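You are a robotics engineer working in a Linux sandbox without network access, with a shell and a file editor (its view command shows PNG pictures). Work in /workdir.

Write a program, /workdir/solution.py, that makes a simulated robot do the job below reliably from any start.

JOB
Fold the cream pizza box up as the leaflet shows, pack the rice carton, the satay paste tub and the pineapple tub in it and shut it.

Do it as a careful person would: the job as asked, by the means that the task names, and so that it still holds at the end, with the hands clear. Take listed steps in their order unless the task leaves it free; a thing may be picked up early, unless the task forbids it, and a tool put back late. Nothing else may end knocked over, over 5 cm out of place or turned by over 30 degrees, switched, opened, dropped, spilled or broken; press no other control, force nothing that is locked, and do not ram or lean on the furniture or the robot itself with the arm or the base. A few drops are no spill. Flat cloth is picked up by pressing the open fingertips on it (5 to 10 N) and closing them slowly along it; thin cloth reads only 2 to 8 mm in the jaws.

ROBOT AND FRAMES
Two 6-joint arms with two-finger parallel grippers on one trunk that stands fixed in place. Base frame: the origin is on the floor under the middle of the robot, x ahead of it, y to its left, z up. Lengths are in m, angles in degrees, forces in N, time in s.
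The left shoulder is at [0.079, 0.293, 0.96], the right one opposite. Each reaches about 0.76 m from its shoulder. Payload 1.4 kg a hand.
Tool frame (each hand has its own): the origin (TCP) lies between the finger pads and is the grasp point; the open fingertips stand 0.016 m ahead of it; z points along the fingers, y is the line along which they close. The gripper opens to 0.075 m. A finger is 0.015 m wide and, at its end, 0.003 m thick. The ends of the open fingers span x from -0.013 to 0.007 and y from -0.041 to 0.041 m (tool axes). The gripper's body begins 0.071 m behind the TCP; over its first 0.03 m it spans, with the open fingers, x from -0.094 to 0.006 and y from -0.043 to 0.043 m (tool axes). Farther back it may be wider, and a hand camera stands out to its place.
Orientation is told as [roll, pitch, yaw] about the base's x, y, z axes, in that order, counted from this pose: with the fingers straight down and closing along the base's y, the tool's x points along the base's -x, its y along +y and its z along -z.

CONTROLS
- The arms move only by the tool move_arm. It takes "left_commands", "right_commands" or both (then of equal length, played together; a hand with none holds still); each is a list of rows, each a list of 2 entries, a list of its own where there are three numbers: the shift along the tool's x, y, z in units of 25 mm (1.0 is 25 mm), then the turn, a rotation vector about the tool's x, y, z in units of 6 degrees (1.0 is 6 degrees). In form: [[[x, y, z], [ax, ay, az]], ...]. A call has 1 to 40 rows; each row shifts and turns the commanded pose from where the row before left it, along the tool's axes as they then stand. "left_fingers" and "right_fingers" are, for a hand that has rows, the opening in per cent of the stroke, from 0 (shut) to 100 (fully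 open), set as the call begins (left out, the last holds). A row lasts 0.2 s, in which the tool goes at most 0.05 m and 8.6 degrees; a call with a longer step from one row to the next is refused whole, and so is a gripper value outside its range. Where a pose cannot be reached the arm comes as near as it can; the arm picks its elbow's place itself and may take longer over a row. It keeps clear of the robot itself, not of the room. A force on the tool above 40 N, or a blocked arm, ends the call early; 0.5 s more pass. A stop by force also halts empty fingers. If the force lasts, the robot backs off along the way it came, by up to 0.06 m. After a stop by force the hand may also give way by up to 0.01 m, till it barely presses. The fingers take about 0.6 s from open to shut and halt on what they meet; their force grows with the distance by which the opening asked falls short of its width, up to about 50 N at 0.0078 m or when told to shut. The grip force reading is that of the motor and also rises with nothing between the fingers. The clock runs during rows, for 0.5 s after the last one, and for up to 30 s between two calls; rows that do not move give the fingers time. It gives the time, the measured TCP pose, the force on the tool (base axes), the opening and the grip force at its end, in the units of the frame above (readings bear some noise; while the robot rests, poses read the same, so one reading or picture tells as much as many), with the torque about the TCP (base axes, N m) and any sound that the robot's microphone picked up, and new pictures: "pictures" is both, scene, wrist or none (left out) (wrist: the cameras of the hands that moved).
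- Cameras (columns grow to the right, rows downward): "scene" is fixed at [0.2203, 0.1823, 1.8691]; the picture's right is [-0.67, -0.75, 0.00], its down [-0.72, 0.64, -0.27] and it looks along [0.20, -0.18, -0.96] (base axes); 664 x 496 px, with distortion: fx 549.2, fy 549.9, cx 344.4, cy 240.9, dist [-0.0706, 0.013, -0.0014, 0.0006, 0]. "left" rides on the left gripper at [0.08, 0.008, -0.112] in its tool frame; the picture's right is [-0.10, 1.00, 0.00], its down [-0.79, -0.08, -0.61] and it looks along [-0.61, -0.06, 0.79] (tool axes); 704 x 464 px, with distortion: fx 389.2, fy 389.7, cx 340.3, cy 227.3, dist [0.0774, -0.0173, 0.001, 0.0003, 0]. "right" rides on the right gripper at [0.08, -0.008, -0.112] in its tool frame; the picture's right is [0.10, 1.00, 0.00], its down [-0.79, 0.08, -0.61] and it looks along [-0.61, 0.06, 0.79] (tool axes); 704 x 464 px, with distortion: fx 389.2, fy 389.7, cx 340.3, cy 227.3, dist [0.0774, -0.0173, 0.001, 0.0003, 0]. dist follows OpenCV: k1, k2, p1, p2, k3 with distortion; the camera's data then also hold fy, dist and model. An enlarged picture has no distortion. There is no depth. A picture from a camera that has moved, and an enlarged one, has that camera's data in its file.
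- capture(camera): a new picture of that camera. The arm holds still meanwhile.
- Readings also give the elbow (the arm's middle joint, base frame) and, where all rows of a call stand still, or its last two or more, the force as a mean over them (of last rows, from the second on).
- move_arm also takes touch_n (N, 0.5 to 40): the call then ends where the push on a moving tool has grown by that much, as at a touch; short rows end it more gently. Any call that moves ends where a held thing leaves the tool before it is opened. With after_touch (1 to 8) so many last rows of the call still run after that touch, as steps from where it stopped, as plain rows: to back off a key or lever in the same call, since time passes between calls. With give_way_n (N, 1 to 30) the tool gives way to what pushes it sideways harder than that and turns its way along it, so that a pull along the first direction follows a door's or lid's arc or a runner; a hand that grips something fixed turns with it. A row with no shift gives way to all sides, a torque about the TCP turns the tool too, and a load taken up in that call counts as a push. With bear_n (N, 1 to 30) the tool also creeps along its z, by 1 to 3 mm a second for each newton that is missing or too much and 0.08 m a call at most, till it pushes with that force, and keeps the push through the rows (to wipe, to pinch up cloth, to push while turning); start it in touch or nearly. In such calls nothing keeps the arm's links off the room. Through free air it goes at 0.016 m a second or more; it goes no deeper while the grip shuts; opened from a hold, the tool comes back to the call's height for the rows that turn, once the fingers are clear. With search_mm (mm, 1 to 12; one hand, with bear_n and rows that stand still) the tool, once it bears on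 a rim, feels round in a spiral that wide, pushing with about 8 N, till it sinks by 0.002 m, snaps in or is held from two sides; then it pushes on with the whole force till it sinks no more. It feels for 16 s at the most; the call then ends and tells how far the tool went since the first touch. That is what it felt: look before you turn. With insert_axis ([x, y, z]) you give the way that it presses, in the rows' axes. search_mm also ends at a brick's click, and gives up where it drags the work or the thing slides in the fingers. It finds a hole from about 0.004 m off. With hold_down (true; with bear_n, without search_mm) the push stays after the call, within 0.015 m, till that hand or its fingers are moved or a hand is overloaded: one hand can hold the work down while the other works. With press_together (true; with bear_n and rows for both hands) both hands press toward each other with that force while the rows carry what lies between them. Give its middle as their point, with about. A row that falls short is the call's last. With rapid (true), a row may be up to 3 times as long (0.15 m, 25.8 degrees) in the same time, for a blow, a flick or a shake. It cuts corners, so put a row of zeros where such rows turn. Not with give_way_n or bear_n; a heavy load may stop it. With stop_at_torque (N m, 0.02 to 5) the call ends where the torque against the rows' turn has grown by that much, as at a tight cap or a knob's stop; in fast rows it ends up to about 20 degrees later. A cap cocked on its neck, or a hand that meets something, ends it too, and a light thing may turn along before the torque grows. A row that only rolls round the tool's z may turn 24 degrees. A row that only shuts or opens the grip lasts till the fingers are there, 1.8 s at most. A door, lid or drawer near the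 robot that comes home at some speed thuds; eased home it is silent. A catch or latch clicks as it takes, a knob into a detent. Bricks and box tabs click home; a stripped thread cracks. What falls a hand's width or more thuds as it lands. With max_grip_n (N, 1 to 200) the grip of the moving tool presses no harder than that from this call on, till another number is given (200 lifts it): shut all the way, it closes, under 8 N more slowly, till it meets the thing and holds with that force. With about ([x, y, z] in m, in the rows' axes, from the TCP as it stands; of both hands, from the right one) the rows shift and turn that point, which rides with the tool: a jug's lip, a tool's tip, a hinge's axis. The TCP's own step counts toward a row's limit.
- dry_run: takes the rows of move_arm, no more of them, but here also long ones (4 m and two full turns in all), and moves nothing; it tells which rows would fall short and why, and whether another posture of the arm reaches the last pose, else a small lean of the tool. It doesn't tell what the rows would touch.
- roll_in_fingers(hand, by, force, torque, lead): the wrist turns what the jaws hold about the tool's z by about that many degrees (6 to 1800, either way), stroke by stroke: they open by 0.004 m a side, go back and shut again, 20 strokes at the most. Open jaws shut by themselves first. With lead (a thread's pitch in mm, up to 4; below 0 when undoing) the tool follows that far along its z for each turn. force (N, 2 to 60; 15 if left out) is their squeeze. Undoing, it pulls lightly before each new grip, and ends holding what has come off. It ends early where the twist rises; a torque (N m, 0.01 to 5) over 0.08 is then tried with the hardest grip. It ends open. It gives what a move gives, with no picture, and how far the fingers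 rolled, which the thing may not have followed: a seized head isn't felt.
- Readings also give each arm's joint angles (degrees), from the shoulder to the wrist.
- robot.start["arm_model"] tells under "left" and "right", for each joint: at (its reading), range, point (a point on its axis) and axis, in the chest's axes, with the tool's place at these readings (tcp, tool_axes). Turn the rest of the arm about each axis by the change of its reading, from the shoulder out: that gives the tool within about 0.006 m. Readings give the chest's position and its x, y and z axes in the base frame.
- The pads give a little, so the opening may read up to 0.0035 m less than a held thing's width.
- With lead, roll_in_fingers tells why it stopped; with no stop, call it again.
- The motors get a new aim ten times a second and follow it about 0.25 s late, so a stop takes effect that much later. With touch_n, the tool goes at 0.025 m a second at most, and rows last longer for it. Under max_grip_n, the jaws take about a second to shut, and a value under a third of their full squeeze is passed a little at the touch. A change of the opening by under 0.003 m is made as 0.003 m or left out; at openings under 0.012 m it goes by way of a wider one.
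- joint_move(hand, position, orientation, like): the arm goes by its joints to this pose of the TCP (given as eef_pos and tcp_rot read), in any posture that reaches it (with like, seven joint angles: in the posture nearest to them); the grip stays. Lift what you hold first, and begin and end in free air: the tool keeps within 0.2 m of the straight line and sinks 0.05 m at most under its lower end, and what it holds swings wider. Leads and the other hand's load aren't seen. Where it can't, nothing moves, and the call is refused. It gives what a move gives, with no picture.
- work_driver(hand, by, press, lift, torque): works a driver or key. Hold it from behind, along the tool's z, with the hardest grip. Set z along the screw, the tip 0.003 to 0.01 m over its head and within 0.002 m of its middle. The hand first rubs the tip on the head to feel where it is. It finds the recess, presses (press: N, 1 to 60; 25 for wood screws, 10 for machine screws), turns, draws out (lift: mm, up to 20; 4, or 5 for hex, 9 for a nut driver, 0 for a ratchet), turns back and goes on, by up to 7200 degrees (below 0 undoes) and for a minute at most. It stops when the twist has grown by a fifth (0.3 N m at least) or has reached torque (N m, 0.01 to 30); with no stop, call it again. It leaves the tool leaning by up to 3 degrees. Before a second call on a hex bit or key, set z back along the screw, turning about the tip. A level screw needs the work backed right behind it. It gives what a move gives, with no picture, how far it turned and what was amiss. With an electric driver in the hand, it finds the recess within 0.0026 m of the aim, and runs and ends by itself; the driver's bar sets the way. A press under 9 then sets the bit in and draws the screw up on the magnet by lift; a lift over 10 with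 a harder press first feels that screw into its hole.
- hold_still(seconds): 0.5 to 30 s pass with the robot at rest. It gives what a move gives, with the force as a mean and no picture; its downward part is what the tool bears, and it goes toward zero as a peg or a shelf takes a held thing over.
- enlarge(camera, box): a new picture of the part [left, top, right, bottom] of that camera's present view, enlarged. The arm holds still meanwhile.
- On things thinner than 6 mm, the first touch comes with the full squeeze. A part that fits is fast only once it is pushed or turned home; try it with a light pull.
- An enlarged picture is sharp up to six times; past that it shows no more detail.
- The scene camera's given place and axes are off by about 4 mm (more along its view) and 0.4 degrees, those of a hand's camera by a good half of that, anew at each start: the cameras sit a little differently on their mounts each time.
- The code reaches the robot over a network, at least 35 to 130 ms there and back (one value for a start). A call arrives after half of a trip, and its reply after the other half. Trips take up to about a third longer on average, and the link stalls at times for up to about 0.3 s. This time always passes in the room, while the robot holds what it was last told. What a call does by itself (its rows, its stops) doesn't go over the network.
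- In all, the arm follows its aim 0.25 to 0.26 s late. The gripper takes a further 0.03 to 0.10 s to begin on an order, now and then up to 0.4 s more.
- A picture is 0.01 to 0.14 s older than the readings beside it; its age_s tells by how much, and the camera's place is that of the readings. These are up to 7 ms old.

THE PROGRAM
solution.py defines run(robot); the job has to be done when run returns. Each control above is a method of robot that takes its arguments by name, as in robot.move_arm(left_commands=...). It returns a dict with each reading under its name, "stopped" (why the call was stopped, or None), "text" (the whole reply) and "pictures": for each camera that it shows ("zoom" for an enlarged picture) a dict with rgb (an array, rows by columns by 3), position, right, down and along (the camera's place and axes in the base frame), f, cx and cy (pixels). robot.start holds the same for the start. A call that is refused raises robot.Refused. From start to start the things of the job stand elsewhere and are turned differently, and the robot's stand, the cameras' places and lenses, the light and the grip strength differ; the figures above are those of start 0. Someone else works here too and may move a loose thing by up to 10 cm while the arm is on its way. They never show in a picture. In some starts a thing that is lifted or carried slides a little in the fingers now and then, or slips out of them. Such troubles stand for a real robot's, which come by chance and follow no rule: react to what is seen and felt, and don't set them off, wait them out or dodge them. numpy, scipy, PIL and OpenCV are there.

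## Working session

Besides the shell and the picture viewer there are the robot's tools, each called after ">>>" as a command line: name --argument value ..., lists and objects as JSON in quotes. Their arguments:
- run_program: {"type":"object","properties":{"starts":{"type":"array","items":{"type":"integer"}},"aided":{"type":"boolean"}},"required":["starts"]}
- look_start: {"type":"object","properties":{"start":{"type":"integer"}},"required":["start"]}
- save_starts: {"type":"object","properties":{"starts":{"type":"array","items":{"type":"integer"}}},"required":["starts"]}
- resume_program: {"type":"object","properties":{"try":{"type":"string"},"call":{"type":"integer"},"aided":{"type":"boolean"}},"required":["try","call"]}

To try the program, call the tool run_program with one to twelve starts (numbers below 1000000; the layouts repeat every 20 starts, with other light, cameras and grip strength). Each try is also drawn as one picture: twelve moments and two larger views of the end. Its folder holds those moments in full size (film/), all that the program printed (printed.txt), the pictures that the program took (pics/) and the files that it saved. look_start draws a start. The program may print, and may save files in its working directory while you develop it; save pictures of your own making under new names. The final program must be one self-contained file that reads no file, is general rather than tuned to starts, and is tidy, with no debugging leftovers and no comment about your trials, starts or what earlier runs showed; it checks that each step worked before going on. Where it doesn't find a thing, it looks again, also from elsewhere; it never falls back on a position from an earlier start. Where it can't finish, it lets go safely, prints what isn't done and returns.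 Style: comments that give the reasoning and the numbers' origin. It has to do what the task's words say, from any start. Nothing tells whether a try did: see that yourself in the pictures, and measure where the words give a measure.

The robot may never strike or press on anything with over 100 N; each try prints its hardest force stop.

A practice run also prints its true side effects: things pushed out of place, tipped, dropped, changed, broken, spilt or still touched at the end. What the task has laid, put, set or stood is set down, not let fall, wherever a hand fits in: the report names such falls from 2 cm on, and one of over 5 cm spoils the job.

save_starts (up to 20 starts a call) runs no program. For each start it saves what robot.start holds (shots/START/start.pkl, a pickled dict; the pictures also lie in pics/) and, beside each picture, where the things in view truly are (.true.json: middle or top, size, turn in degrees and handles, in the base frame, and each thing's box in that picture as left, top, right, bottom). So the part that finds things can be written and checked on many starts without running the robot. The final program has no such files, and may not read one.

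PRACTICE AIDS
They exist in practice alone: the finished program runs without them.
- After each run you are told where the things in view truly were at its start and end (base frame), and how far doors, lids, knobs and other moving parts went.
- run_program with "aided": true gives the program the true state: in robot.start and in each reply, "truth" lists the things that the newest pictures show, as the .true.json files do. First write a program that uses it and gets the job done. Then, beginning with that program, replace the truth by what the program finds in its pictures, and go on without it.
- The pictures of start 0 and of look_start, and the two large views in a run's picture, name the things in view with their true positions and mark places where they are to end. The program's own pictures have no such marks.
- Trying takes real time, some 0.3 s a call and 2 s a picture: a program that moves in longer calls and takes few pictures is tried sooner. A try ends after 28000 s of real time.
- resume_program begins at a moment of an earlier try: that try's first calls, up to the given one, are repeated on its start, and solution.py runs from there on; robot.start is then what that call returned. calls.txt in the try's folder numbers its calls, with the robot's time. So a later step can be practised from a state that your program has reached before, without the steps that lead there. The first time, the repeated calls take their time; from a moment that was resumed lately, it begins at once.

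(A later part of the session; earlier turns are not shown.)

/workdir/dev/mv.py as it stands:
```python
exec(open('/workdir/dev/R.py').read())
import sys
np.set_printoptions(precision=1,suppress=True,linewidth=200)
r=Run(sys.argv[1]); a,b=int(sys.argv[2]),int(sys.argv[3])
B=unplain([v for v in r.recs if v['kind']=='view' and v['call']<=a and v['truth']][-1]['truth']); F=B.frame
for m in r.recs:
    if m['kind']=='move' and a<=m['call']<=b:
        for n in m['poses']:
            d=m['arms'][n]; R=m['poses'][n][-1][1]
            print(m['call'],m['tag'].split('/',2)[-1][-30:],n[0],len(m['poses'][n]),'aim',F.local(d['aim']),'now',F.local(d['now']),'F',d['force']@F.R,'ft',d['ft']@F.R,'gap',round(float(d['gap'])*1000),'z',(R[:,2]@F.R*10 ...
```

```bash
cd /workdir; sed -n '/^\[730/,$p' runs/102_start6/log.txt | grep -vE 'mem [0-9]+$' | cut -c1-200 | head -90; cat src/l_lid.py
```

```text
[730 1086]    ~ fold_tray/lock_front/seat_inner_wall/grip/push/play stopped in row 2 (right hand): the force on the tool passed its limit at 40 N (the readings are from after the stop); the commanded 
[730 1086] !! locking the front wall: stopped in row 2 (right hand): the force on the tool passed its limit at 40 N (the readings are from after the stop); the commanded pose is now the measured one
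[748 1111]   true [0.353 0.174 1.052 0.   ] F89 T81 I98 L-2 s-90 fe-90 be-94 s+89 fe+90 be+90 | err -0.5 -1.2 0.4 -0.3 T-27 I+23 fe-+5 fe++6 cpu 0.7
[748 1111] STAGE fold_lid
[753 1120]   true [0.353 0.174 1.416 0.   ] F89 T81 I98 L-2 s-90 fe-90 be-94 s+89 fe+90 be+90 | err 1.4 -0.6 0.1 -0.2 T+11 I-7 fe--4 fe+-4 cpu 0.4
[768 1144]   true [0.355 0.176 2.608 0.   ] F89 T81 I98 B20 s-91 fe-90 be-91 s+89 fe+90 be+90 | err 0.8 -0.0 0.2 -0.2 T+8 I-10 fe-+4 fe+-4 cpu 0.8
[772 1150]   true [0.355 0.176 2.608 0.   ] F89 T81 I98 B20 s-91 fe-90 be-91 s+89 fe+90 be+90 | err -1.3 -1.4 0.1 -0.4 T+8 I-10 fe-+4 w--4 fe+-5 cpu 0.6
[787 1168]   true [0.378 0.143 9.052 0.   ] F90 T81 I99 B20 s-91 fe-90 be-91 s+89 fe+90 be+90 | err -0.3 -1.2 0.1 -0.0 T+7 I-13 fl+4 fe-+7 fe+-4 cpu 0.1
[801 1197]   true [0.378 0.142 9.29  0.   ] F90 T82 I99 B35 s-91 fe-90 be-91 s+89 fe+90 be+90 | err 0.8 0.3 -0.0 -0.0 T+10 I-10 fe-+8 fe+-4 cpu 1.5
[812 1218]   true [ 0.368  0.176 45.052 20.   ] F90 T82 I99 B32 s-91 fe-90 be-91 s+89 fe+90 be+90 | err 1.7 -2.8 0.3 -1.2 T+11 I-11 s--3 fe-+5 fe+-4 cpu 0.1
[814 1223]   confirm: truly off by 5
[828 1239]   true [ 0.367  0.176 45.052 20.   ] F90 T81 I99 B32 s-91 fe-90 be-91 s+89 fe+90 be+90 w+58 | err 1.2 -0.2 0.2 -0.4 T+13 I-12 fe-+7 fe+-4 cpu 0.4
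[828 1239] !! folding the wing+: there is no place for the tray where the arms can do it
[831 1248]    ~ fold_lid/back_off/play None ['left hand out of reach, approached as far as the arm can: row 3 (row 3: joint 4 at its end (1 is at the shoulder); short by 0.008 m and 1.0 degrees)']
[845 1276]   true [ 0.382  0.17  44.052  0.   ] F89 T81 I98 B44 L2 s-91 fe-90 be-91 s+89 fe+90 be+90 w+58 | err 0.3 -0.6 0.6 0.0 T+17 I-6 fe--5 fe+-4 cpu 0.7
[849 1282]   true [ 0.382  0.17  44.052  0.   ] F89 T81 I98 B44 L2 s-91 fe-90 be-91 s+89 fe+90 be+90 w+58 | err -0.2 0.5 0.5 -0.3 T+17 I-6 fe--4 fe+-6 cpu 0.5
[866 1306]   true [ 0.369  0.153 55.052 10.   ] F90 T81 I99 B44 s-91 fe-90 be-91 s+89 fe+90 be+90 w+58 | err 3.6 -2.5 0.2 -1.2 T+13 I-13 B-7 s--3 fe--6 fe++3 cpu 7.2
[867 1316]   confirm: truly off by 5
[885 1346]   true [ 0.369  0.154 55.215  9.99 ] F90 T81 I99 B37 fl-7 s-91 fe-90 be-91 s+89 fe+90 be+90 w+88 | err 1.5 -1.9 -0.1 -0.9 F+5 T+14 I-13 fe--6 fe++4 cpu 0.3
[885 1346] !! folding the wing-: the tray cannot be taken there
[888 1354]    ~ fold_lid/back_off/play None ['left hand out of reach, approached as far as the arm can: row 6 (row 6: joint 4 at its end (1 is at the shoulder); short by 0.008 m and 0.0 degrees)']
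[902 1378]   true [ 0.381  0.153 58.052  4.   ] F89 T81 I98 B42 fl-7 s-91 fe-90 be-91 s+89 fe+90 be+90 w+88 | err 1.7 4.4 -0.4 -3.4 T+15 I-11 fe--7 w-+10 s++4 fe++5 w+-5 cpu 1.1
[906 1388]   true [ 0.382  0.153 57.052  3.   ] F89 T81 I98 B42 fl-7 s-91 fe-90 be-91 s+89 fe+90 be+90 w+88 | err 0.3 1.9 0.1 -3.7 T+15 I-11 L+4 fe--8 w-+12 s++4 fe++5 cpu 0.6
[906 1388]   confirm: truly off by 8
[925 1415]   true [ 0.37   0.175 45.052 20.   ] F90 T82 I99 B34 fl-7 s-91 fe-90 be-91 s+89 fe+90 be+90 w+88 | err 2.1 2.0 -0.2 -0.2 T+14 I-13 fe--9 w-+7 s++4 fe++4 cpu 6.8
[925 1415] !! folding the wing-: the two hands find no room
[941 1449]   true [ 0.381  0.171 43.052  0.   ] F89 T81 I98 B44 fl-7 s-91 fe-90 be-91 w-2 s+89 fe+90 be+90 w+88 | err -0.1 -1.1 0.5 0.1 T+21 I-11 fe--4 cpu 7.2
[945 1464]   true [ 0.382  0.171 43.052  0.   ] F89 T81 I98 B44 fl-7 s-91 fe-90 be-91 w-2 s+89 fe+90 be+90 w+88 | err -0.5 -0.1 0.4 -0.5 T+21 I-11 s--4 fe--4 fe+-5 cpu 0.5
[963 1490]   true [ 0.37   0.18  45.052 19.86 ] F90 T81 I99 B32 fl-7 s-91 fe-90 be-91 w-2 s+89 fe+90 be+90 w+88 | err 0.9 -1.6 -0.2 -0.9 T+18 I-16 fe--6 fe++7 cpu 7.0
[963 1490] !! folding the wing-: the two hands find no room
[979 1530]   true [ 0.383  0.174 44.052  0.   ] F89 T81 I98 B43 L2 fl-7 s-91 fe-90 be-91 w-2 s+89 fe+90 be+90 w+88 | err 0.2 -1.7 -0.1 -0.3 T+24 I-13 B-8 L+9 s--4 fe--6 w-+6 fe++7 w++27 cpu 9.4
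[983 1547]   true [ 0.383  0.174 44.052  0.   ] F89 T81 I98 B43 L2 fl-7 s-91 fe-90 be-91 w-2 s+89 fe+90 be+90 w+88 | err -0.7 -0.3 -0.1 -0.4 T+23 I-13 B-6 L+7 s--4 fe--4 w-+4 fe++5 w++32 cpu 0.6
[1003 1576]   true [ 0.37   0.178 45.052 19.94 ] F90 T81 I99 B32 fl-7 s-91 fe-90 be-91 w-2 s+89 fe+90 be+90 w+88 | err 1.4 -3.1 0.2 -1.1 T+20 I-20 fl+4 fe--6 fe++9 cpu 7.3
[1003 1576] !! folding the wing-: the two hands find no room
[1019 1612]   true [ 0.383  0.171 44.052  0.   ] F89 T81 I98 B43 L2 fl-7 s-91 fe-90 be-91 w-2 s+89 fe+90 be+89 w+88 | err -1.1 -0.2 0.1 -0.1 T+21 I-21 fe--5 fe++5 cpu 9.4
[1019 1612] Traceback (most recent call last):
  File "solution.py", line 3027, in run
    save(bench); log('STAGE',STAGES[H.stage].__name__); STAGES[H.stage](bench)
                                                        ~~~~~~~~~~~~~~~^^^^^^^
  File "solution.py", line 2840, in fold_lid
    bend_to(bench, 'wing' + MARK[s], WING_GOOD, 76, fold_wing, s)
    ~~~~~~~^^^^^^^^^^^^^^^^^^^^^^^^^^^^^^^^^^^^^^^^^^^^^^^^^^^^^^
  File "solution.py", line 2801, in bend_to
    insist(bench, f'folding the {crease}', lambda: step(bench, *args), lambda: bench.box[crease] > least,
    ~~~~~~^^^^^^^^^^^^^^^^^^^^^^^^^^^^^^^^^^^^^^^^^^^^^^^^^^^^^^^^^^^^^^^^^^^^^^^^^^^^^^^^^^^^^^^^^^^^^^^
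           lambda: bench.box[crease] > fair)
           ^^^^^^^^^^^^^^^^^^^^^^^^^^^^^^^^^
  File "solution.py", line 2797, in insist
    raise GiveUp(what)
<run_path>.GiveUp: folding the wing-

[1019 1612] END real 2370 cpu 271 mem 356 true [ 0.383  0.171 44.052  0.   ] F89 T81 I98 B43 L2 fl-7 s-91 fe-90 be-91 w-2 s+89 fe+90 be+89 w+88


# ------------------------------------------------------------------------------------------------ folding the lid
# The right hand holds the finished tray by its double front wall, and turns it to where the left can work.

GRIPS = ((25, 0), (30, -45), (15, 0), (32, -15), (38, -45), (15, -45))      # lean, and place along the wall (mm)
LID_YAWS = (0, 9, -9, 18)


def grip_pose(frame, grip):
    lean, x = grip
    return frame.at(x, -83, 20), axes(frame.ex * sind(lean) - frame.ez * cosd(lean), -frame.ex)


def holding(bench, frames, grip):
    """The right hand's way while it holds the front wall of the tray in these frames."""
    points, R = grip_pose(Frame(*A([frame.place for frame in frames]).T), grip)
    return Ways(bench.right, bench.room, R[None], TIP, points, -7 * UP, 0.0, 0.038, 0.05 * UP, (-1, 0.05 * UP))


def plan_grip(bench, box):
    return cheapest(*(holding(bench, [box.frame], grip) for grip in GRIPS)),


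def beside_grip(bench, box, grip, ways):
    return pair([(ways, holding(bench, [box.frame], grip))])[0]


def carry_frames(bench, box, goal, grip):
    """The frames on a clear way to the goal: straight, or by a corner at which only the turn is left or done."""
    here, there = box.frame.place, goal.place
    for corner in (here, [*there[:2], *here[2:]], [*here[:2], *there[2:]], [there[0], *here[1:]],
                   [there[0], here[1], *there[2:]]):
        corner = Frame(*corner)
        frames = between(box.frame, corner, 0.015)[:-1] + between(corner, goal, 0.015)
        if sweeps_clear(bench, box, corner) and sweeps_clear(bench, box.put(corner), goal) and \
                len(holding(bench, frames, grip).cost):
            return frames
    raise NoWay('the tray cannot be taken there')


def leeway(arm, points, R):
    """How far the arm is from its joints' limits (degrees) and, less 5, from the robot's body (mm)."""
    q, margin = ik(arm.foot, points - R @ TIP, R)
    free = margin > 0
    capsules = Posture(arm.told, arm.as_read(q[free])).capsules(0.02)
    margin[free] = np.minimum(margin[free], 1000 * body_gap(capsules) + 5)
    return margin


def station(bench, box, grip, plan, yaws, tilts, left_leeway):
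    """The best place for a step to which the tray can be taken with this grip; it may be where it is."""
    def reached(_, there):
        found = plan(bench, there, grip)
        carry_frames(bench, box, there.frame, grip)
        return found

    def strain(frames):
        margin = leeway(bench.right, *grip_pose(frames, grip))
        if left_leeway:
            margin = np.minimum(margin, left_leeway(box.put(frames)))
        return np.where(margin > 6, 0.6 * np.maximum(22 - margin, 0), np.inf)

    cheapest(holding(bench, [box.frame], grip))
    here = [(box.frame, 0)] if box.frame.place[3] in tilts and fits(bench, box, 0.003) else []
    return best_place(bench, box, reached, chain(here, places(bench, box, yaws, tilts, 0.1, strain=strain)), 25, 4)


def held_plan(bench, plan, yaws=LID_YAWS, tilts=(0,), left_leeway=None):
    """The plan for a step on the held tray, which is first gripped anew and taken elsewhere if need be."""
    if bench.grip and norm(bench.box.frame.local(bench.held_at.at(0, -83, 0)) - [0, -83, 0]) > 20:
        let_go(bench)
    if not bench.grip:
        try:
            plan_grip(bench, bench.box)
        except NoWay:
            make_way_for(bench, plan_grip, bench.box.frame.place[2:3])
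    for grip in dict.fromkeys([bench.grip or GRIPS[0], *GRIPS]):
        start = bench.held_at if grip == bench.grip else Frame(*bench.box.frame.place[:3])
        with suppress(NoWay):
            goal = station(bench, bench.box.put(start), grip, plan, yaws, tilts, left_leeway)
            break
    else:
        raise NoWay('there is no place for the tray where the arms can do it')
    if grip != bench.grip:
        let_go(bench)
        take_tray(bench, grip)
    if goal is not start:
        carry(bench, goal)
    return plan(bench, bench.box, grip)


def take_tray(bench, grip):
    way = cheapest(holding(bench, [bench.box.frame], grip))
    arm, aim = way.arm, way.aims[0]
    bench.approach(way)
    bench.confirm(arm)
    arm.move(aim.off(0.032 * UP))
    arm.settle()
    arm.move(aim.off(), step=0.01)
    if not 0.006 < arm.grip(0.0, max_grip_n=30) < 0.016:        # the double wall is 10 mm thick
        raise Setback('the front wall is not between the fingers')
    arm.move(aim, step=0.01)
    arm.busy, bench.grip, bench.held_at = True, grip, bench.box.frame


def carry(bench, goal):
    frames = carry_frames(bench, bench.box.put(bench.held_at), goal, bench.grip)
    way = cheapest(holding(bench, frames, bench.grip))
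    swept = cKDTree(np.vstack([bench.box.put(frame).raised() for frame in frames[::2]]))
    if (swept.query(beads(bench.left.bodies()[0]))[0] - BEAD_RADIUS).min() < ROOMY:
        bench.rest(bench.left)
    bench.make_room(way)
    way.arm.move(*[aim.off(0.001 * UP) for aim in way.aims])
    way.arm.settle()
    way.arm.move(way.aims[-1])
    bench.box, bench.held_at = bench.box.put(goal), goal
    bench.look()


def let_go(bench):
    if bench.grip:
        if bench.held_at.place[3]:
            carry(bench, Frame(*bench.held_at.place[:3]))
        way = cheapest(holding(bench, [bench.held_at], bench.grip))
        way.arm.move(way.aims[0].off())
        way.arm.grip(0.03, max_grip_n=200)
        way.arm.move(way.exit, step=0.015)
        way.arm.busy, bench.grip = False, None
        bench.look()


def lid_rise(box):
    """The angle by which the flap's edge stands up about the back wall's crease."""
    _, y, z = box.frame.local(box.at('flap', (0, 331, 1.5)))
    return np.degrees(np.arctan2(z - 1.5, y - 86.5))


def plan_lid(bench, box, grip):
    """A pad takes the flap's edge from below, and leads the lid past upright."""
    frame, start = box.frame, lid_rise(box)
    angles = np.r_[start, start + 2, steps(start + 5, 106, 7)]
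    lifted = box.bent({'back': np.minimum(angles, 90), 'lid': np.maximum(angles - 90, 0), 'flap': 0.0})
    _, along, normal = np.moveaxis(lifted.placed('flap')[0], -1, 0)
    pads = Pads(-frame.ey, 0.035, (16,), (0, 15, 30))
    R, over = turn(frame.ex, -0.28 * (angles - start)) @ pads.R[:, None], col(np.clip((angles - 70) / 20, 0, 1))
    points = lifted.at('flap', (0, 331, 1)) + 0.014 * (R[..., 2] * (1 - over) - along * over)
    forces = normal * col(np.minimum(1.4, 0.12 * (angles - start))) - along * col(np.interp(angles, (30, 75), (3.5, 0)))
    sprung = int(np.searchsorted(angles, 38))
    ways = Ways(bench.left, bench.room, R, pads.tip, points, forces, 0.1 * pads.lean, 0.035,
                0.03 * UP + AWAY * frame.ey, (sprung, 0.04 * UP + AWAY * frame.ey))
    return beside_grip(bench, box, grip, ways), sprung


def raise_lid(bench):
    way, sprung = held_plan(bench, plan_lid)
    out = bench.box.frame.ey
    catch_edge(bench, way, out, False)
    way.arm.move(*way.aims[1:], step=0.012)
    ease_back(way, sprung, out)
    bench.look({'back': (0, 30, 50), 'lid': (-3, 11, 25)})


def smoothest(margins, swings):
    """For each row of margins, the lid's swing to use: far from the joints' limits, and changing slowly from nil."""
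    costs = np.maximum(20 - margins, 0) ** 2 + 1e4 * (margins < 5) + 0.5 * abs(swings)
    total, came_from, columns = costs[0] + 1e6 * (swings != 0), [], np.arange(len(swings))
    for row in costs[1:]:
        options = A([total, np.r_[total[1:], 1e9] + 3, np.r_[1e9, total[:-1]] + 3])
        came_from.append(columns + A([0, 1, -1])[options.argmin(0)])
        total = row + options.min(0)
    path = [total.argmin()]
    for row in came_from[::-1]:
        path.append(row[path[-1]])
    return A(path[::-1])


# The lid is too soft to push a wing against, so the wing is pinched from its upper end and twisted about its crease.
# The left wrist has the range for that only with the tray turned and tipped so that the lid leans toward its shoulder.
# The hand has to lean outward for the inner finger to fit into the closing fold; where that takes too much room, the
# wing is first brought half way with a straighter hand.
WING_YAWS, WING_TILTS = (45, 35, 55, 25, 65, 15, 75), (0, 10, 20)
FULL_TWIST, HALF_TWIST = (30, 168), (5, 112)        # the hand's lean, and how far the wing is bent
WING_GOOD = 80      # degrees from which a wing slides inside the side wall
WING_CLEAR = 0.04   # m by which the hand comes and goes along its fingers


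def swung(box, swing):
    return box.bent({'back': box['back'] + 0.55 * swing, 'lid': box['lid'] + 0.45 * swing})


def twisting(box, s, angle, lean):
    """The fingertips' place and the tool's axes while they hold a wing at this angle."""
    across, along, normal = np.moveaxis(box.placed('lid')[0], -1, 0)
    wing = s * across * col(cosd(angle)) + normal * col(sind(angle))
    return box.at('lid', (s * 77, 264.5, 1.5)) + 0.029 * wing, axes(-along * cosd(lean) - wing * sind(lean), -wing)


def wing_leeway(bench, box, s, lean, end):
    """A quick estimate of the left arm's leeway in a twist, for many places of the box."""
    start, *angles = np.linspace(box['wing' + MARK[s]], end, 4)
    points, R = twisting(box, s, start, lean)
    margins = [leeway(bench.left, points - back * R[..., 2], R) for back in (0, WING_CLEAR)]
    margins += [np.max([leeway(bench.left, *twisting(swung(box, swing), s, angle, lean)) for swing in (-12, 0, 12)], 0)
                for angle in angles]
    return np.min(margins, 0)


def plan_wing(bench, box, grip, s, lean, end):
    """The lid may be swung during the twist where that spares the wrist."""
    angles, swings = steps(box['wing' + MARK[s]], end, 8), np.arange(-24, 25, 6.)
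    points, R = twisting(swung(box, swings), s, col(angles), lean)
    margins = leeway(bench.left, points, R)
    margins[:, [bench.room.box_gap(swung(box, swing)) < 0.008 for swing in swings]] = -20
    path = np.arange(len(angles)), smoothest(margins, swings)
    R, sprung = R[path], int(np.searchsorted(angles, 0.58 * (end - 14)))
    ways = Ways(bench.left, bench.room, R[None], TIP, points[path], NO_FORCE, 0.1 * abs(swings[path[1]]).mean(), 0.034,
                -WING_CLEAR * R[0, :, 2], (sprung, -WING_CLEAR * R[sprung, :, 2]))
    return beside_grip(bench, box, grip, ways), sprung


def fold_wing(bench, s):
    def plan(twist):
        return held_plan(bench, lambda *at: plan_wing(*at, s, *twist), WING_YAWS, WING_TILTS,
                         lambda boxes: wing_leeway(bench, boxes, s, *twist))

    try:
        way, sprung = plan(FULL_TWIST)
    except NoWay:
        if bench.box['wing' + MARK[s]] > 45:
            raise
        way, sprung = plan(HALF_TWIST)
    pinch_card(bench, way)
    way.arm.move(*way.aims[1:], step=0.012, rest=5)
    way.arm.move(*way.aims[sprung:][::-1])
    way.arm.grip(0.026, rest=2)
    way.arm.move(way.exit, step=0.015)
    bench.look(lid_doubt(bench.box), {'wing' + MARK[s]: (-5, 75, 125)})


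def lid_doubt(box, back=0.0):
    return {'back': (box['back'] - 16, box['back'] + back, box['back'] + 8),
            'lid': (box['lid'] - 6, box['lid'], box['lid'] + 6)}


def plan_flap(bench, box, grip):
    """The flap is pinched and turned over, with the lid laid back so that the wrist can follow it."""
    keys = A([[box['back'], box['lid'], box['flap']], [18, 6, max(50, box['flap'])], [14, 6, 132], [22, 10, 70]])
    states = np.vstack([keys[:1]] + [np.linspace(a, b, int(abs(b - a).max() / 8) + 2)[1:] for a, b in zip(keys, keys[1:])])
    driven = box.bent(dict(zip(('back', 'lid', 'flap'), states.T)))
    side, lean, x = grid((-1, 1), (-40, -25, -12, 0, 12, 25, 40), (-30, 0, 30))
    z = heading(lean - 90)
    R = driven.placed('flap')[0] @ axes(z, col(side) * np.cross(UP, z))[:, None]
    points = driven.at('flap', np.c_[x, 307 + 0 * x, 1.5 + 0 * x][:, None])
    ways = Ways(bench.left, bench.room, R, TIP, points, NO_FORCE, 0.06 * abs(lean) + 0.02 * abs(x), 0.034,
                -0.06 * R[:, 0, :, 2], (-1, -0.06 * R[:, -1, :, 2]))
    return beside_grip(bench, box, grip, ways),


def fold_flap(bench):
    way, = held_plan(bench, plan_flap)
    pinch_card(bench, way)
    for first in range(1, len(way.aims), 3):
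        way.arm.move(*way.aims[first:first + 3], step=0.012)
        way.arm.settle(1, 0.003)
    way.arm.grip(0.026, rest=2)
    way.arm.move(way.exit, step=0.015)
    bench.look(lid_doubt(bench.box, 21 - bench.box['back']), {'flap': (-10, 69, 110)})
```

```bash
cd /workdir; cat src/i_ways.py src/k_place.py
```

```text
# ------------------------------------------------------------------------------------ choosing hands and postures
# Each step says where a fingertip has to go and how hard it has to push. Which hand does it, and how that hand is
# turned, is chosen among some thousand candidates, since two hands at one small box leave little room.

def upright_hands(frame, leans, towards, spins, places=(0,)):
    """Tool axes with the camera's side toward spin, leaned toward a direction; with the lean and place of each."""
    lean, toward, spin, place = grid(leans, towards, spins, places)
    keep = (lean > 0) | (toward == towards[0])
    lean, toward, spin, place = lean[keep], toward[keep] + frame.place[2], spin[keep] + frame.place[2], place[keep]
    return turn(heading(toward + 90), lean) @ axes(-UP, heading(spin)), lean, place.astype(int)


class Pads:
    """Candidate postures in which one finger's pad faces along the level direction d.

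    tilt: how far the fingers point along d; lean: how far the hand leans aside, camera low; place: a free number.
    """

    def __init__(self, d, opening, tilts, leans, places=(0,), sides=(-1, 1)):
        self.tilt, self.lean, side, self.place = grid(tilts, leans, sides, places)
        z, x = d * col(sind(self.tilt)) - UP * col(cosd(self.tilt)), col(side) * np.cross(UP, d)
        c, s = col(cosd(self.lean)), col(sind(self.lean))
        self.R = axes(z * c - x * s, x * c + z * s)
        self.tip = np.c_[0.005 * np.sign(self.lean), -np.sign(self.R[:, :, 1] @ d) * opening / 2, 0.015 + 0 * side]


class Way:
    """One arm's part in a step: it comes through the air to hover, works through the aims and ends at exit."""

    def __init__(self, arm, opening, aims, cost, bodies, number):
        self.arm, self.opening, self.cost, self.bodies, self.number = arm, opening, cost, bodies, number
        self.hover, *self.aims, self.exit = aims


class Ways:
    """Of the candidates (first axis) for leading the tool point tip through points (second axis), those that the arm
    can go, cheapest first.

    It begins at enter from the first point, and ends at leave[1] from point number leave[0]. card: points of the
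    box that the hand has to keep clear of, except within spare of the tip. but: an item that it may touch.
    """

    def __init__(self, arm, room, R, tip, points, forces, cost, opening=0.0, enter=0.03 * UP, leave=(0, 0.03 * UP),
                 card=NO_LOAD, spare=0.0, clear=0.003, but=None):
        shape = len(R), points.shape[-2], 3
        rows = np.r_[0, :shape[1], leave[0]]
        R = np.broadcast_to(R if R.ndim == 4 else R[:, None], shape + (3,))[:, rows]
        tip, points, forces = (np.broadcast_to(v, shape)[:, rows] for v in (tip[..., None, :], points, forces))
        points[:, 0] += enter
        points[:, -1] += leave[1]
        forces[:, [0, -1]] = 0
        p = points - apply(R, tip)
        q, margin = ik(arm.foot, p, R)
        low = (p[..., 2:] + R[..., 2, :] @ HAND_CORNERS.T).min((1, 2)) - TABLE
        i = np.flatnonzero((margin.min(1) > 5) & (low > 0.012))
        posture = Posture(arm.foot, q[i])
        pull = posture.pull(forces[i], tip[i])
        pushed = arm.as_read(q[i]) + pull
        margin = np.minimum(margin[i], np.minimum(pushed - Q_MIN, Q_MAX - pushed).min(-1) + 3).min(1)
        offset = norm(apply(posture.J[..., :3, :], np.radians(pull)))
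        unused = (slack(norm(forces[i])) - offset).min(1)     # friction may ask for another 20 to 30 mm
        bodies = np.stack([posture.capsules(opening), Posture(arm.told, pushed).capsules(opening)], 1)
        tight = body_gap(bodies).min((1, 2))
        cost = (cost + np.zeros(len(p)))[i] + 0.3 * np.maximum(15 - margin, 0) + 30 * offset.max(1) + \
            100 * np.maximum(0.03 - unused, 0) + 250 * np.maximum(0.015 - tight, 0) + \
            sum(3 * (abs(q[i, 1] - old).max(1) < 15) for old in arm.shunned)
        k = np.flatnonzero((margin > 5) & (unused > 0) & (tight > 0.003))
        k = k[np.argsort(cost[k])][:1200]
        k = k[(room.gap(beads(bodies[k, 0]), but) - BEAD_RADIUS).min((1, 2)) > 0.004]
        for part in np.array_split(card[np.argsort(-card[:, 2])], len(card) // 150 + 1):
            for j in range(1, shape[1] + 1):
                at = i[k], j
                k = k[hand_gap(p[at], R[at], opening, part, tip[at], spare) > clear]
        self.arm, self.opening, self.cost, self.bodies, self.numbers = arm, opening, cost[k], bodies[k], i[k]
        self.poses = [v[i[k]] for v in (p, R, forces, tip)]

    def __getitem__(self, k):
        aims = [Aim(*v) for v in zip(*(v[k] for v in self.poses))]
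        return Way(self.arm, self.opening, aims, self.cost[k], self.bodies[k], self.numbers[k])


def pair(options, together=False):
    """The cheapest two ways, one for each arm, that keep apart: by 12 mm if possible.

    The second arm stands at its one aim while the first works, unless they move together.
    """
    best, found = 40, None
    for first, second in options:
        last = first.bodies.shape[2] - 1
        rows = sorted(range(last + 1), key=lambda j: j not in (last - 1, last // 2))
        checks = [(kind, j, j if together else 1) for j in rows for kind in (0, 1)] + [(0, last, -1)]
        for w, own in enumerate(first.cost[:20]):
            left, gap = np.arange(len(second.cost)), np.ones(len(second.cost))
            for kind, j, k in checks + [(None,) * 3]:
                cost = own + second.cost[left] + 1000 * np.maximum(0.012 - gap, 0)
                keep = (cost < best) & (gap > 0.002)
                left, gap, cost = left[keep], gap[keep], cost[keep]
                if not len(left):
                    break
                if kind is None:
                    best, found = cost.min(), (first[w], second[left[cost.argmin()]])
                    found[0].cost = best
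                else:
                    gap = np.minimum(gap, arms_gap(second.bodies[left, kind, k], first.bodies[w, kind, j]))
    if not found:
        raise NoWay('the two hands find no room')
    return found


def cheapest(*options):
    options = [ways for ways in options if len(ways.cost)]
    if not options:
        raise NoWay('no posture reaches')
    return min(options, key=lambda ways: ways.cost[0])[0]


def holds(arm, room, frame, spots, force, card, leans=(0, 15, 30, 45)):
    """Ways to hold the box down with shut fingertips at one of the spots: x, y (mm) and a cost."""
    R, lean, place = upright_hands(frame, leans, range(0, 360, 45), range(0, 360, 30), range(len(spots)))
    x, y, cost = A(spots, float)[place].T
    return Ways(arm, room, R, TIP, frame.at(np.c_[x, y, CARD + 0 * x])[:, None], force, cost + 0.02 * lean,
                card=thinned(card[card[:, 2] > TABLE + 0.005], 0.006), clear=0.005)


@contextmanager
def held_down(bench, hold):
    """One hand presses the box on the table for as long as the other works."""
    arm, aim = hold.arm, hold.aims[0]
    bench.approach(hold)
    bench.confirm(arm)
    arm.move(aim.off(0.008 * UP))
    arm.settle()
    arm.move(aim.off(), aim.off(force=-5 * UP), step=0.004)
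    arm.move(aim, step=0.01)
    with bench.staying(arm):
        yield
    arm.move(aim.off(force=-2 * UP), hold.exit, step=0.012)


def catch_edge(bench, way, out, flat):
    """Sets a fingertip down beside a cut edge, on the table if the card lies flat, and brings its pad to bear on it."""
    arm, aim, down = way.arm, way.aims[0], -2.0 * UP * flat
    bench.approach(way)
    beside = out * ((way.hover.p - aim.p) @ out)
    arm.move(aim.off(beside + 0.008 * UP))
    arm.settle()
    arm.move(aim.off(beside), aim.off(beside, down), step=0.003)
    arm.move(aim.off(force=aim.force + down), step=0.004)


def ease_back(way, to, out):
    """Lets the card spring back slowly as far as aim number to, and leaves it sideways."""
    aims = [aim.off(force=aim.force / 2) for aim in way.aims[:to:-1]]
    way.arm.move(*aims, way.aims[to].off(AWAY * out), way.exit, step=0.02)


BESIDE, AWAY = 0.009, 0.018     # m from an edge at which a finger comes down and goes up: over twice the aiming error
LEANS = (0, 15, 30, 42)


# ------------------------------------------------------------------------------------------------- moving the box

def over_table(box):
    """How far (m) the box's middle has to lie inside the table's edge: by its base, and by most of its near side as
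    long as that has yet to be creased."""
    return 0.094 if box['side-'] > 8 else 0.11


def between(start, goal, step=0.012):
    count = int(max(norm(goal.place[:2] - start.place[:2]) / step, abs(goal.place - start.place)[2:].max() / 3)) + 2
    return [Frame(*place) for place in np.linspace(start.place, goal.place, count)]


def fits(bench, box, spare=0.012):
    return bench.room.inside(box.frame.origin) > over_table(box) + spare and bench.room.box_gap(box) > spare


def sweeps_clear(bench, box, goal):
    least = min(0.008, bench.room.box_gap(box) - 0.002)
    return all(bench.room.box_gap(box.put(frame)) > least for frame in between(box.frame, goal, 0.02))


def places(bench, box, yaws, tilts=(0,), near=0.3, spare=0.012, strain=None):
    """Frames where the box fits, with their cost, cheapest first: both arms do best midway between their shoulders,
    0.32 m ahead of them. near weighs the distance from where the box is; the first of the yaws is preferred.
    strain gives a further cost for many frames at once."""
    spots = A(grid(np.arange(0.32, 0.5, 0.01), np.arange(-0.02, 0.3, 0.0125), yaws, tilts))
    spots = spots[:, bench.room.inside(Frame(*spots).origin) > over_table(box) + spare]
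    samples = box.frame.local(thinned(box.cloud(), 0.05))
    x, y, yaw, _ = spots = spots[:, bench.room.gap(Frame(*col(spots)).at(samples)).min(1) > spare]
    cost = 100 * (np.hypot(x - 0.385, 0.6 * (y - 0.05)) + near * norm(np.c_[x, y] - box.frame.place[:2]))
    cost += 0.1 * abs(yaw - yaws[0]) + (strain(Frame(*spots)) if strain and len(x) else 0)
    for i in np.argsort(cost)[:np.isfinite(cost).sum()]:
        if fits(bench, box.put(Frame(*spots[:, i])), spare):
            yield Frame(*spots[:, i]), cost[i]


def best_place(bench, box, plan, candidates, most, enough):
    """Of up to most places, unlike each other, the one where plan comes cheapest. Stops when enough of them do."""
    tried, good = [], []
    for frame, cost in candidates:
        if all(abs((frame.place - other.place) / [0.025, 0.03, 6, 5]).max() > 1 for other in tried):
            tried.append(frame)
            try:
                good.append((plan(bench, box.put(frame))[0].cost + 0.5 * cost, len(tried), frame))
            except NoWay:
                pass
            if len(tried) == most or len(good) == enough:
                break
    if not good:
        raise NoWay('there is no place on the table where the arms can do it')
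    return min(good)[2]


FLAT_YAWS = (-4, -11, 3)    # with the lid toward the left arm and the front toward the right one


def make_way_for(bench, plan, yaws):
    """Slides the box to where a plan can be carried out."""
    bring(bench, best_place(bench, bench.box, plan, places(bench, bench.box, yaws), 20, 3))


def planned(bench, plan, *args):
    """The plan for a step on the blank, which is first slid to a better place if the arms cannot do it here."""
    if fits(bench, bench.box, 0.003):
        with suppress(NoWay):
            return plan(bench, bench.box, *args)
    yaw = bench.box.frame.place[2]      # without a turn, one finger can do it
    make_way_for(bench, lambda *at: plan(*at, *args), (yaw, *FLAT_YAWS) if abs(yaw) < 18 else FLAT_YAWS)
    return plan(bench, bench.box, *args)


def drags(arm, bench, frames, spots):
    """Ways to drag the blank with a fingertip. Card slides on the table at half the friction that a pad has on it."""
    R, lean, place = upright_hands(frames[0], (0, 20, 40), range(0, 360, 45), range(0, 360, 45), range(len(spots)))
    points = A([frame.at(np.c_[spots, [CARD] * len(spots)]) for frame in frames]).swapaxes(0, 1)[place]
    keep = hand_gap(points[:, 0] - R @ TIP, R, 0.0, bench.box.raised()) > 0.01
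    travel = np.gradient(points, axis=1)
    forces = 3.7 * travel / col(norm(travel) + 2e-4) - 7 * UP
    on_table = bench.room.inside(points).min(1) > 0.015
    keep, cost = keep & on_table, 0.03 * lean + 0.5 * place
    return Ways(arm, bench.room, R[keep], TIP, points[keep], forces[keep], cost[keep], leave=(-1, 0.03 * UP))


def plan_slide(bench, goal):
    """One finger only shifts the blank; to turn it takes one on the lid and one at the front."""
    frames = between(bench.box.frame, goal)
    if goal.place[2] == bench.box.frame.place[2]:
        return [cheapest(*(drags(arm, bench, frames, [(0, 0), (-45, 45), (-45, -45)]) for arm in bench.arms))]
    front = [(0, -110), (-45, -110)] if bench.box['front'] < 3 else []
    return pair([(drags(bench.left, bench, frames, [(0, 215), (0, 160), (-45, 160)]),
                  drags(bench.right, bench, frames, front + [(0, -30), (-35, -30)]))], together=True)


def slide(bench, goal):
    """Slides the blank to the goal, or to a stopover from where that can be done."""
    box, here = bench.box, bench.box.frame.place
    goal = Frame(*goal.place[:2], here[2]) if abs(goal.place[2] - here[2]) < 3.5 else goal
    offsets = np.stack(grid(*[np.arange(-0.06, 0.16, 0.02)] * 2), -1)
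    stopovers = [Frame(*goal.place[:2] + d, yaw) for d in offsets[np.argsort(norm(offsets))]
                 for yaw in {here[2], goal.place[2]} if norm(goal.place[:2] + d - here[:2]) > 0.025 or yaw != here[2]]
    for leg in [goal] + stopovers:
        if bench.room.inside(leg.origin) > 0.05 and bench.room.box_gap(box.put(leg)) > 0.008 and \
                sweeps_clear(bench, box, leg) and sweeps_clear(bench, box.put(leg), goal):
            try:
                ways = plan_slide(bench, leg)
                break
            except NoWay:
                continue
    else:
        raise NoWay('the blank cannot be slid to where the arms can work on it')
    for way in ways:
        bench.approach(way)
        way.arm.busy = True
    bench.confirm(ways[0].arm)
    for way in ways:
        way.arm.move(way.aims[0].off(0.008 * UP))
        way.arm.settle(1)
    bench.rig.move({w.arm: [w.aims[0].off(), w.aims[0].off(force=-7 * UP)] for w in ways}, {}, 0.004)
    bench.rig.move({w.arm: w.aims for w in ways}, {}, 0.049)
    for way in ways:
        way.arm.lead(way.aims[-1:])
        way.arm.busy = False
    bench.box = box.put(leg)
    bench.rig.move({w.arm: [w.aims[-1].off(force=-4 * UP), w.aims[-1].off(), w.exit] for w in ways}, {}, 0.012)
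    bench.look()


def bring(bench, goal):
    for attempt in range(5):
        off = abs(bench.box.frame.place - goal.place)
        if norm(off[:2]) < 0.008 + 0.004 * attempt and off[2] < 3.5 + attempt and fits(bench, bench.box, 0.004):
            return
        slide(bench, goal)
```

```bash
cd /workdir; python3 dev/mv.py 102_start3 152 207 | cut -c1-170 | tail -42; for r in runs/099_* runs/101_* runs/102_*; do echo -n "$r: "; grep -E '  true \[' $r/log.txt | grep -oE 's\+[0-9]+' | tr -d 's+' | uniq | head -12 | tr '\n' ' '; echo " locks: $(grep -c 'lock_front mem' $r/log.txt)"; done
```

```text
163 lead/push/play l 1 aim [118.   63.3   4.2] now [117.5  62.3   9.1] F [-5.7  0.   4.1] ft [4.4 0.6 0.5] gap 45 z [-1.5 -6.7 -7.2] x [-1.5  7.4 -6.6]
164 lead/push/play l 1 aim [118.   63.3   4.2] now [118.   62.1   7.3] F [-5.7  0.   4.1] ft [ 4.  -0.3  2.2] gap 45 z [-1.5 -6.7 -7.3] x [-1.5  7.4 -6.5]
165 lead/push/play l 1 aim [113.8  63.3  11.9] now [117.8  62.5   8.6] F [-5.5  0.   3.5] ft [5.2 1.1 0.8] gap 45 z [-1.5 -6.6 -7.4] x [-1.5  7.5 -6.4]
166 lead/push/play l 1 aim [113.8  63.3  11.9] now [116.1  63.   11.3] F [-5.5  0.   3.5] ft [7.4 1.3 0. ] gap 45 z [-1.6 -6.6 -7.4] x [-1.5  7.6 -6.4]
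167 lead/push/play l 1 aim [108.   63.3  18.9] now [111.1  63.8  16.6] F [-5.3  0.   3.1] ft [5.9 1.2 0. ] gap 45 z [-1.6 -6.5 -7.4] x [-1.5  7.6 -6.3]
168 lead/push/play l 1 aim [108.   63.3  18.9] now [109.1  63.8  18.4] F [-5.3  0.   3.1] ft [ 5.8  1.1 -1.1] gap 45 z [-1.6 -6.6 -7.4] x [-1.6  7.5 -6.4]
169 lead/push/play l 1 aim [100.8  63.4  24.7] now [102.2  64.9  23.5] F [-5.2  0.   3. ] ft [ 6.2  0.7 -1.5] gap 45 z [-1.7 -6.6 -7.3] x [-1.6  7.5 -6.4]
170 lead/push/play l 1 aim [92.3 63.5 31. ] now [88.6 64.9 30.6] F [-6.1  0.   2.1] ft [6.2 0.7 0.9] gap 45 z [-2.  -6.6 -7.3] x [-1.9  7.6 -6.3]
171 lead/push/play l 1 aim [92.3 63.5 31. ] now [87.3 64.6 30.6] F [-6.1  0.   2.1] ft [6.1 1.1 1.5] gap 45 z [-1.9 -6.6 -7.3] x [-1.8  7.5 -6.4]
172 lead/push/play l 1 aim [92.3 63.5 31. ] now [87.1 64.7 31.1] F [-6.1  0.   2.1] ft [7.9 1.8 1.9] gap 45 z [-1.8 -6.6 -7.3] x [-1.7  7.5 -6.4]
173 lead/push/play l 1 aim [83.7 63.5 36.2] now [76.5 64.3 31.9] F [-6.8  0.1  0.8] ft [6.8 0.9 2.5] gap 45 z [-1.9 -6.6 -7.3] x [-1.8  7.5 -6.3]
174 lead/push/play l 1 aim [83.7 63.5 36.2] now [76.2 64.1 31.7] F [-6.8  0.1  0.8] ft [3.5 1.4 0.2] gap 45 z [-1.8 -6.6 -7.3] x [-1.7  7.5 -6.4]
175 lead/push/play l 1 aim [83.7 63.5 36.2] now [76.4 64.  31.8] F [-6.8  0.1  0.8] ft [2. 1. 0.] gap 45 z [-1.6 -6.6 -7.3] x [-1.5  7.5 -6.4]
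176 lead/push/play l 1 aim [76.7 63.6 37.2] now [74.4 64.1 32.3] F [-7.3  0.1 -0.7] ft [5.3 0.3 1.7] gap 45 z [-1.7 -6.5 -7.4] x [-1.6  7.6 -6.3]
177 lead/push/play l 1 aim [76.7 63.6 37.2] now [74.3 64.2 32.5] F [-7.3  0.1 -0.7] ft [ 3.5  0.9 -0.7] gap 45 z [-1.7 -6.6 -7.3] x [-1.6  7.5 -6.4]
178 lead/push/play l 1 aim [76.7 63.6 37.2] now [73.3 64.4 32.9] F [-7.3  0.1 -0.7] ft [ 7.5  2.4 -1.3] gap 45 z [-1.6 -6.6 -7.3] x [-1.5  7.5 -6.4]
179 lead/push/play l 1 aim [69.1 63.6 35.9] now [70.5 64.9 32.5] F [-7.2  0.1 -2.2] ft [ 5.7  1.7 -0.1] gap 45 z [-1.6 -6.6 -7.4] x [-1.5  7.5 -6.4]
180 lead/push/play l 1 aim [69.1 63.6 35.9] now [70.1 65.3 32.5] F [-7.2  0.1 -2.2] ft [ 5.2 -0.1 -1.3] gap 45 z [-1.6 -6.6 -7.3] x [-1.6  7.5 -6.4]
181 lead/push/play l 1 aim [69.1 63.6 35.9] now [69.7 64.9 33. ] F [-7.2  0.1 -2.2] ft [ 6.2  2.2 -2.7] gap 45 z [-1.6 -6.7 -7.2] x [-1.7  7.4 -6.5]
182 lead/push/play l 1 aim [61.9 63.7 33. ] now [65.1 65.4 32.5] F [-6.6  0.1 -3.7] ft [ 5.7  0.4 -1. ] gap 45 z [-1.5 -6.7 -7.3] x [-1.6  7.4 -6.5]
183 lead/push/play l 1 aim [61.9 63.7 33. ] now [63.4 65.1 32.3] F [-6.6  0.1 -3.7] ft [5.6 2.2 0. ] gap 45 z [-1.6 -6.7 -7.2] x [-1.7  7.4 -6.5]
184 lead/push/play l 1 aim [55.4 63.7 28.5] now [60.8 65.3 31.1] F [-5.6  0.  -4.9] ft [6.1 2.  1.5] gap 45 z [-1.5 -6.7 -7.3] x [-1.6  7.4 -6.5]
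185 lead/push/play l 1 aim [55.4 63.7 28.5] now [58.4 65.1 30.4] F [-5.6  0.  -4.9] ft [5.5 0.4 2.1] gap 45 z [-1.6 -6.7 -7.2] x [-1.7  7.4 -6.5]
186 lead/push/play l 1 aim [55.4 63.7 28.5] now [57.5 65.  30.1] F [-5.6  0.  -4.9] ft [3.9 0.8 1.6] gap 45 z [-1.7 -6.8 -7.2] x [-1.8  7.4 -6.5]
187 lead/push/play l 1 aim [50.7 63.8 22.1] now [54.3 64.7 27.9] F [-4.5  0.  -6. ] ft [4.2 1.6 3.5] gap 45 z [-1.6 -6.7 -7.2] x [-1.6  7.4 -6.5]
188 lead/push/play l 1 aim [50.7 63.8 22.1] now [49.4 64.4 24.2] F [-4.5  0.  -6. ] ft [3.2 3.3 5.6] gap 45 z [-1.6 -6.7 -7.3] x [-1.6  7.5 -6.5]
189 lead/push/play l 1 aim [47.5 63.8 15. ] now [51.6 62.9 20.4] F [-3.2  0.  -6.8] ft [-0.2  1.2  8.3] gap 45 z [-1.4 -6.6 -7.4] x [-1.2  7.5 -6.4]
190 lead/push/play l 1 aim [47.5 63.8 15. ] now [52.  63.  19.4] F [-3.2  0.  -6.8] ft [2.  0.5 6.2] gap 45 z [-1.4 -6.5 -7.4] x [-1.3  7.6 -6.4]
191 lead/push/play l 1 aim [47.5 63.8 15. ] now [52.7 62.4 18.2] F [-3.2  0.  -6.8] ft [2.9 2.2 7.9] gap 45 z [-1.5 -6.5 -7.5] x [-1.3  7.6 -6.3]
192 lead/push/play l 1 aim [45.9 63.8  7.4] now [59.9 62.8 12.3] F [-1.7  0.  -7.3] ft [2.3 1.  8.4] gap 45 z [-1.3 -6.4 -7.6] x [-1.1  7.7 -6.3]
193 lead/push/play l 1 aim [45.9 63.8  7.4] now [60.3 63.2 11.7] F [-1.7  0.  -7.3] ft [ 1.7 -0.4  8.5] gap 45 z [-1.6 -6.4 -7.6] x [-1.4  7.7 -6.2]
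194 lead/push/play l 1 aim [45.9 63.8  7.4] now [59.9 63.5 11.5] F [-1.7  0.  -7.3] ft [4.3 1.5 9.3] gap 45 z [-1.8 -6.3 -7.5] x [-1.7  7.7 -6.1]
195 lead/push/play l 1 aim [45.8 63.8  1.8] now [61.  63.1  9.9] F [-0.5  0.  -7.5] ft [4.4 1.2 9. ] gap 45 z [-1.8 -6.3 -7.5] x [-1.7  7.8 -6.1]
196 lead/push/play l 1 aim [45.8 63.8  1.8] now [60.3 63.   9.3] F [-0.5  0.  -7.5] ft [ 3.5  1.5 13. ] gap 45 z [-2.2 -6.3 -7.5] x [-2.   7.8 -6. ]
197 lead/push/play l 1 aim [45.8 63.8  1.8] now [58.5 63.2  7.6] F [-0.5  0.  -7.5] ft [ 4.8  1.3 12.2] gap 45 z [-2.4 -6.3 -7.4] x [-2.2  7.8 -5.8]
198 push/play l 11 aim [46.1 63.8  6.3] now [63.  67.5  1. ] F [ -4.   0. -18.] ft [ 6.3 -0.2 14.8] gap 46 z [-2.7 -5.4 -8. ] x [-1.9  8.4 -5.1]
199 play l 21 aim [99.1 63.4 77.6] now [99.8 64.6 69. ] F [0. 0. 0.] ft [ 1.  1. -1.] gap 45 z [-0.4 -6.6 -7.5] x [-0.4  7.5 -6.6]
200 held_down/play r 13 aim [ 14.4 -65.9  33. ] now [ 13.1 -66.9  24.9] F [0. 0. 0.] ft [ 2.1  4.  -1.6] gap 0 z [ 2.2  2.4 -9.5] x [ 5.2 -8.5 -0.9]
201 /views_of/glance/visit/go/play l 1 aim [78.3 67.7 91.7] now [76.9 66.1 87.8] F [0. 0. 0.] ft [-0.1 -0.9 -2.2] gap 45 z [-0.5 -6.6 -7.5] x [-0.4  7.5 -6.6]
202 /views_of/glance/visit/go/play l 20 aim [-37.5 129.4 159.4] now [-36.8 128.7 160.4] F [0. 0. 0.] ft [ 0.9  0.7 -0.8] gap 75 z [ 1.7 -8.6 -4.8] x [-4.8 -5.   7.2]
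204 /views_of/glance/visit/go/play r 2 aim [  5.2 -73.9  63.6] now [  6.5 -73.   59.1] F [0. 0. 0.] ft [ 0.7  0.3 -0.3] gap 0 z [ 2.1  2.3 -9.5] x [ 5.2 -8.5 -0.9]
205 /views_of/glance/visit/go/play r 5 aim [  18.7 -109.2  128.7] now [  19.8 -108.7  124.1] F [0. 0. 0.] ft [-2.1 -2.2 -1.1] gap 75 z [ 1.7  3.1 -9.4] x [ 0.2 -9.5 -3.1]
runs/099_start0: 8 17 25 82 76 77 82 81 82  locks: 4
runs/099_start1: 9 17 26 82 76 82 89 90  locks: 1
runs/099_start2: 6 17 24 83 78 74 83 88 89 90  locks: 2
runs/099_start3: 9 16 24 58 84 79 85 89 85  locks: 4
runs/099_start5: 16 24 63 86 80 78 87 89 90  locks: 1
runs/099_start6: 8 17 18 24 84 83 79 78 84  locks: 4
runs/099_start8: 9 17 25 85 80 86 85  locks: 4
runs/099_start9: 10 17 25 82 81 77 75 82  locks: 0
runs/101_start11: 6 17 25 84 80 78 84 89 90  locks: 1
runs/101_start13: 9 17 26 84 79 78 84 89 90  locks: 1
runs/101_start15: 7 17 25 84 78 84 89 90  locks: 1
runs/101_start16: 8 17 25 84 79 80 79 80 85 84 89 90  locks: 1
runs/101_start17: 8 16 23 85 79 78 85 89 90  locks: 1
runs/101_start18: 16 24 83 79 77 83 89 90  locks: 1
runs/101_start19: 8 17 25 84 69 77 83 89 90  locks: 1
runs/101_start9: 10 17 24 85 81 79 86 89  locks: 1
runs/102_start0: 9 17 26 84 79 84 89 90  locks: 1
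runs/102_start10: 8 17 24 84 76 77 84 89 90  locks: 1
runs/102_start3: 8 16 23 75 68 75  locks: 4
runs/102_start4: 10 17 23 87 82 81 87 89  locks: 1
runs/102_start6: 10 17 24 85 81 80 81 86 89  locks: 1
runs/102_start7: 9 17 26 82 77 81 76 82 89 90  locks: 1
runs/102_start8: 9 17 24 84 78 79 84 89 90  locks: 1
runs/102_start9: 9 17 25 86 85 80 79 80 86 89 90  locks: 1
```

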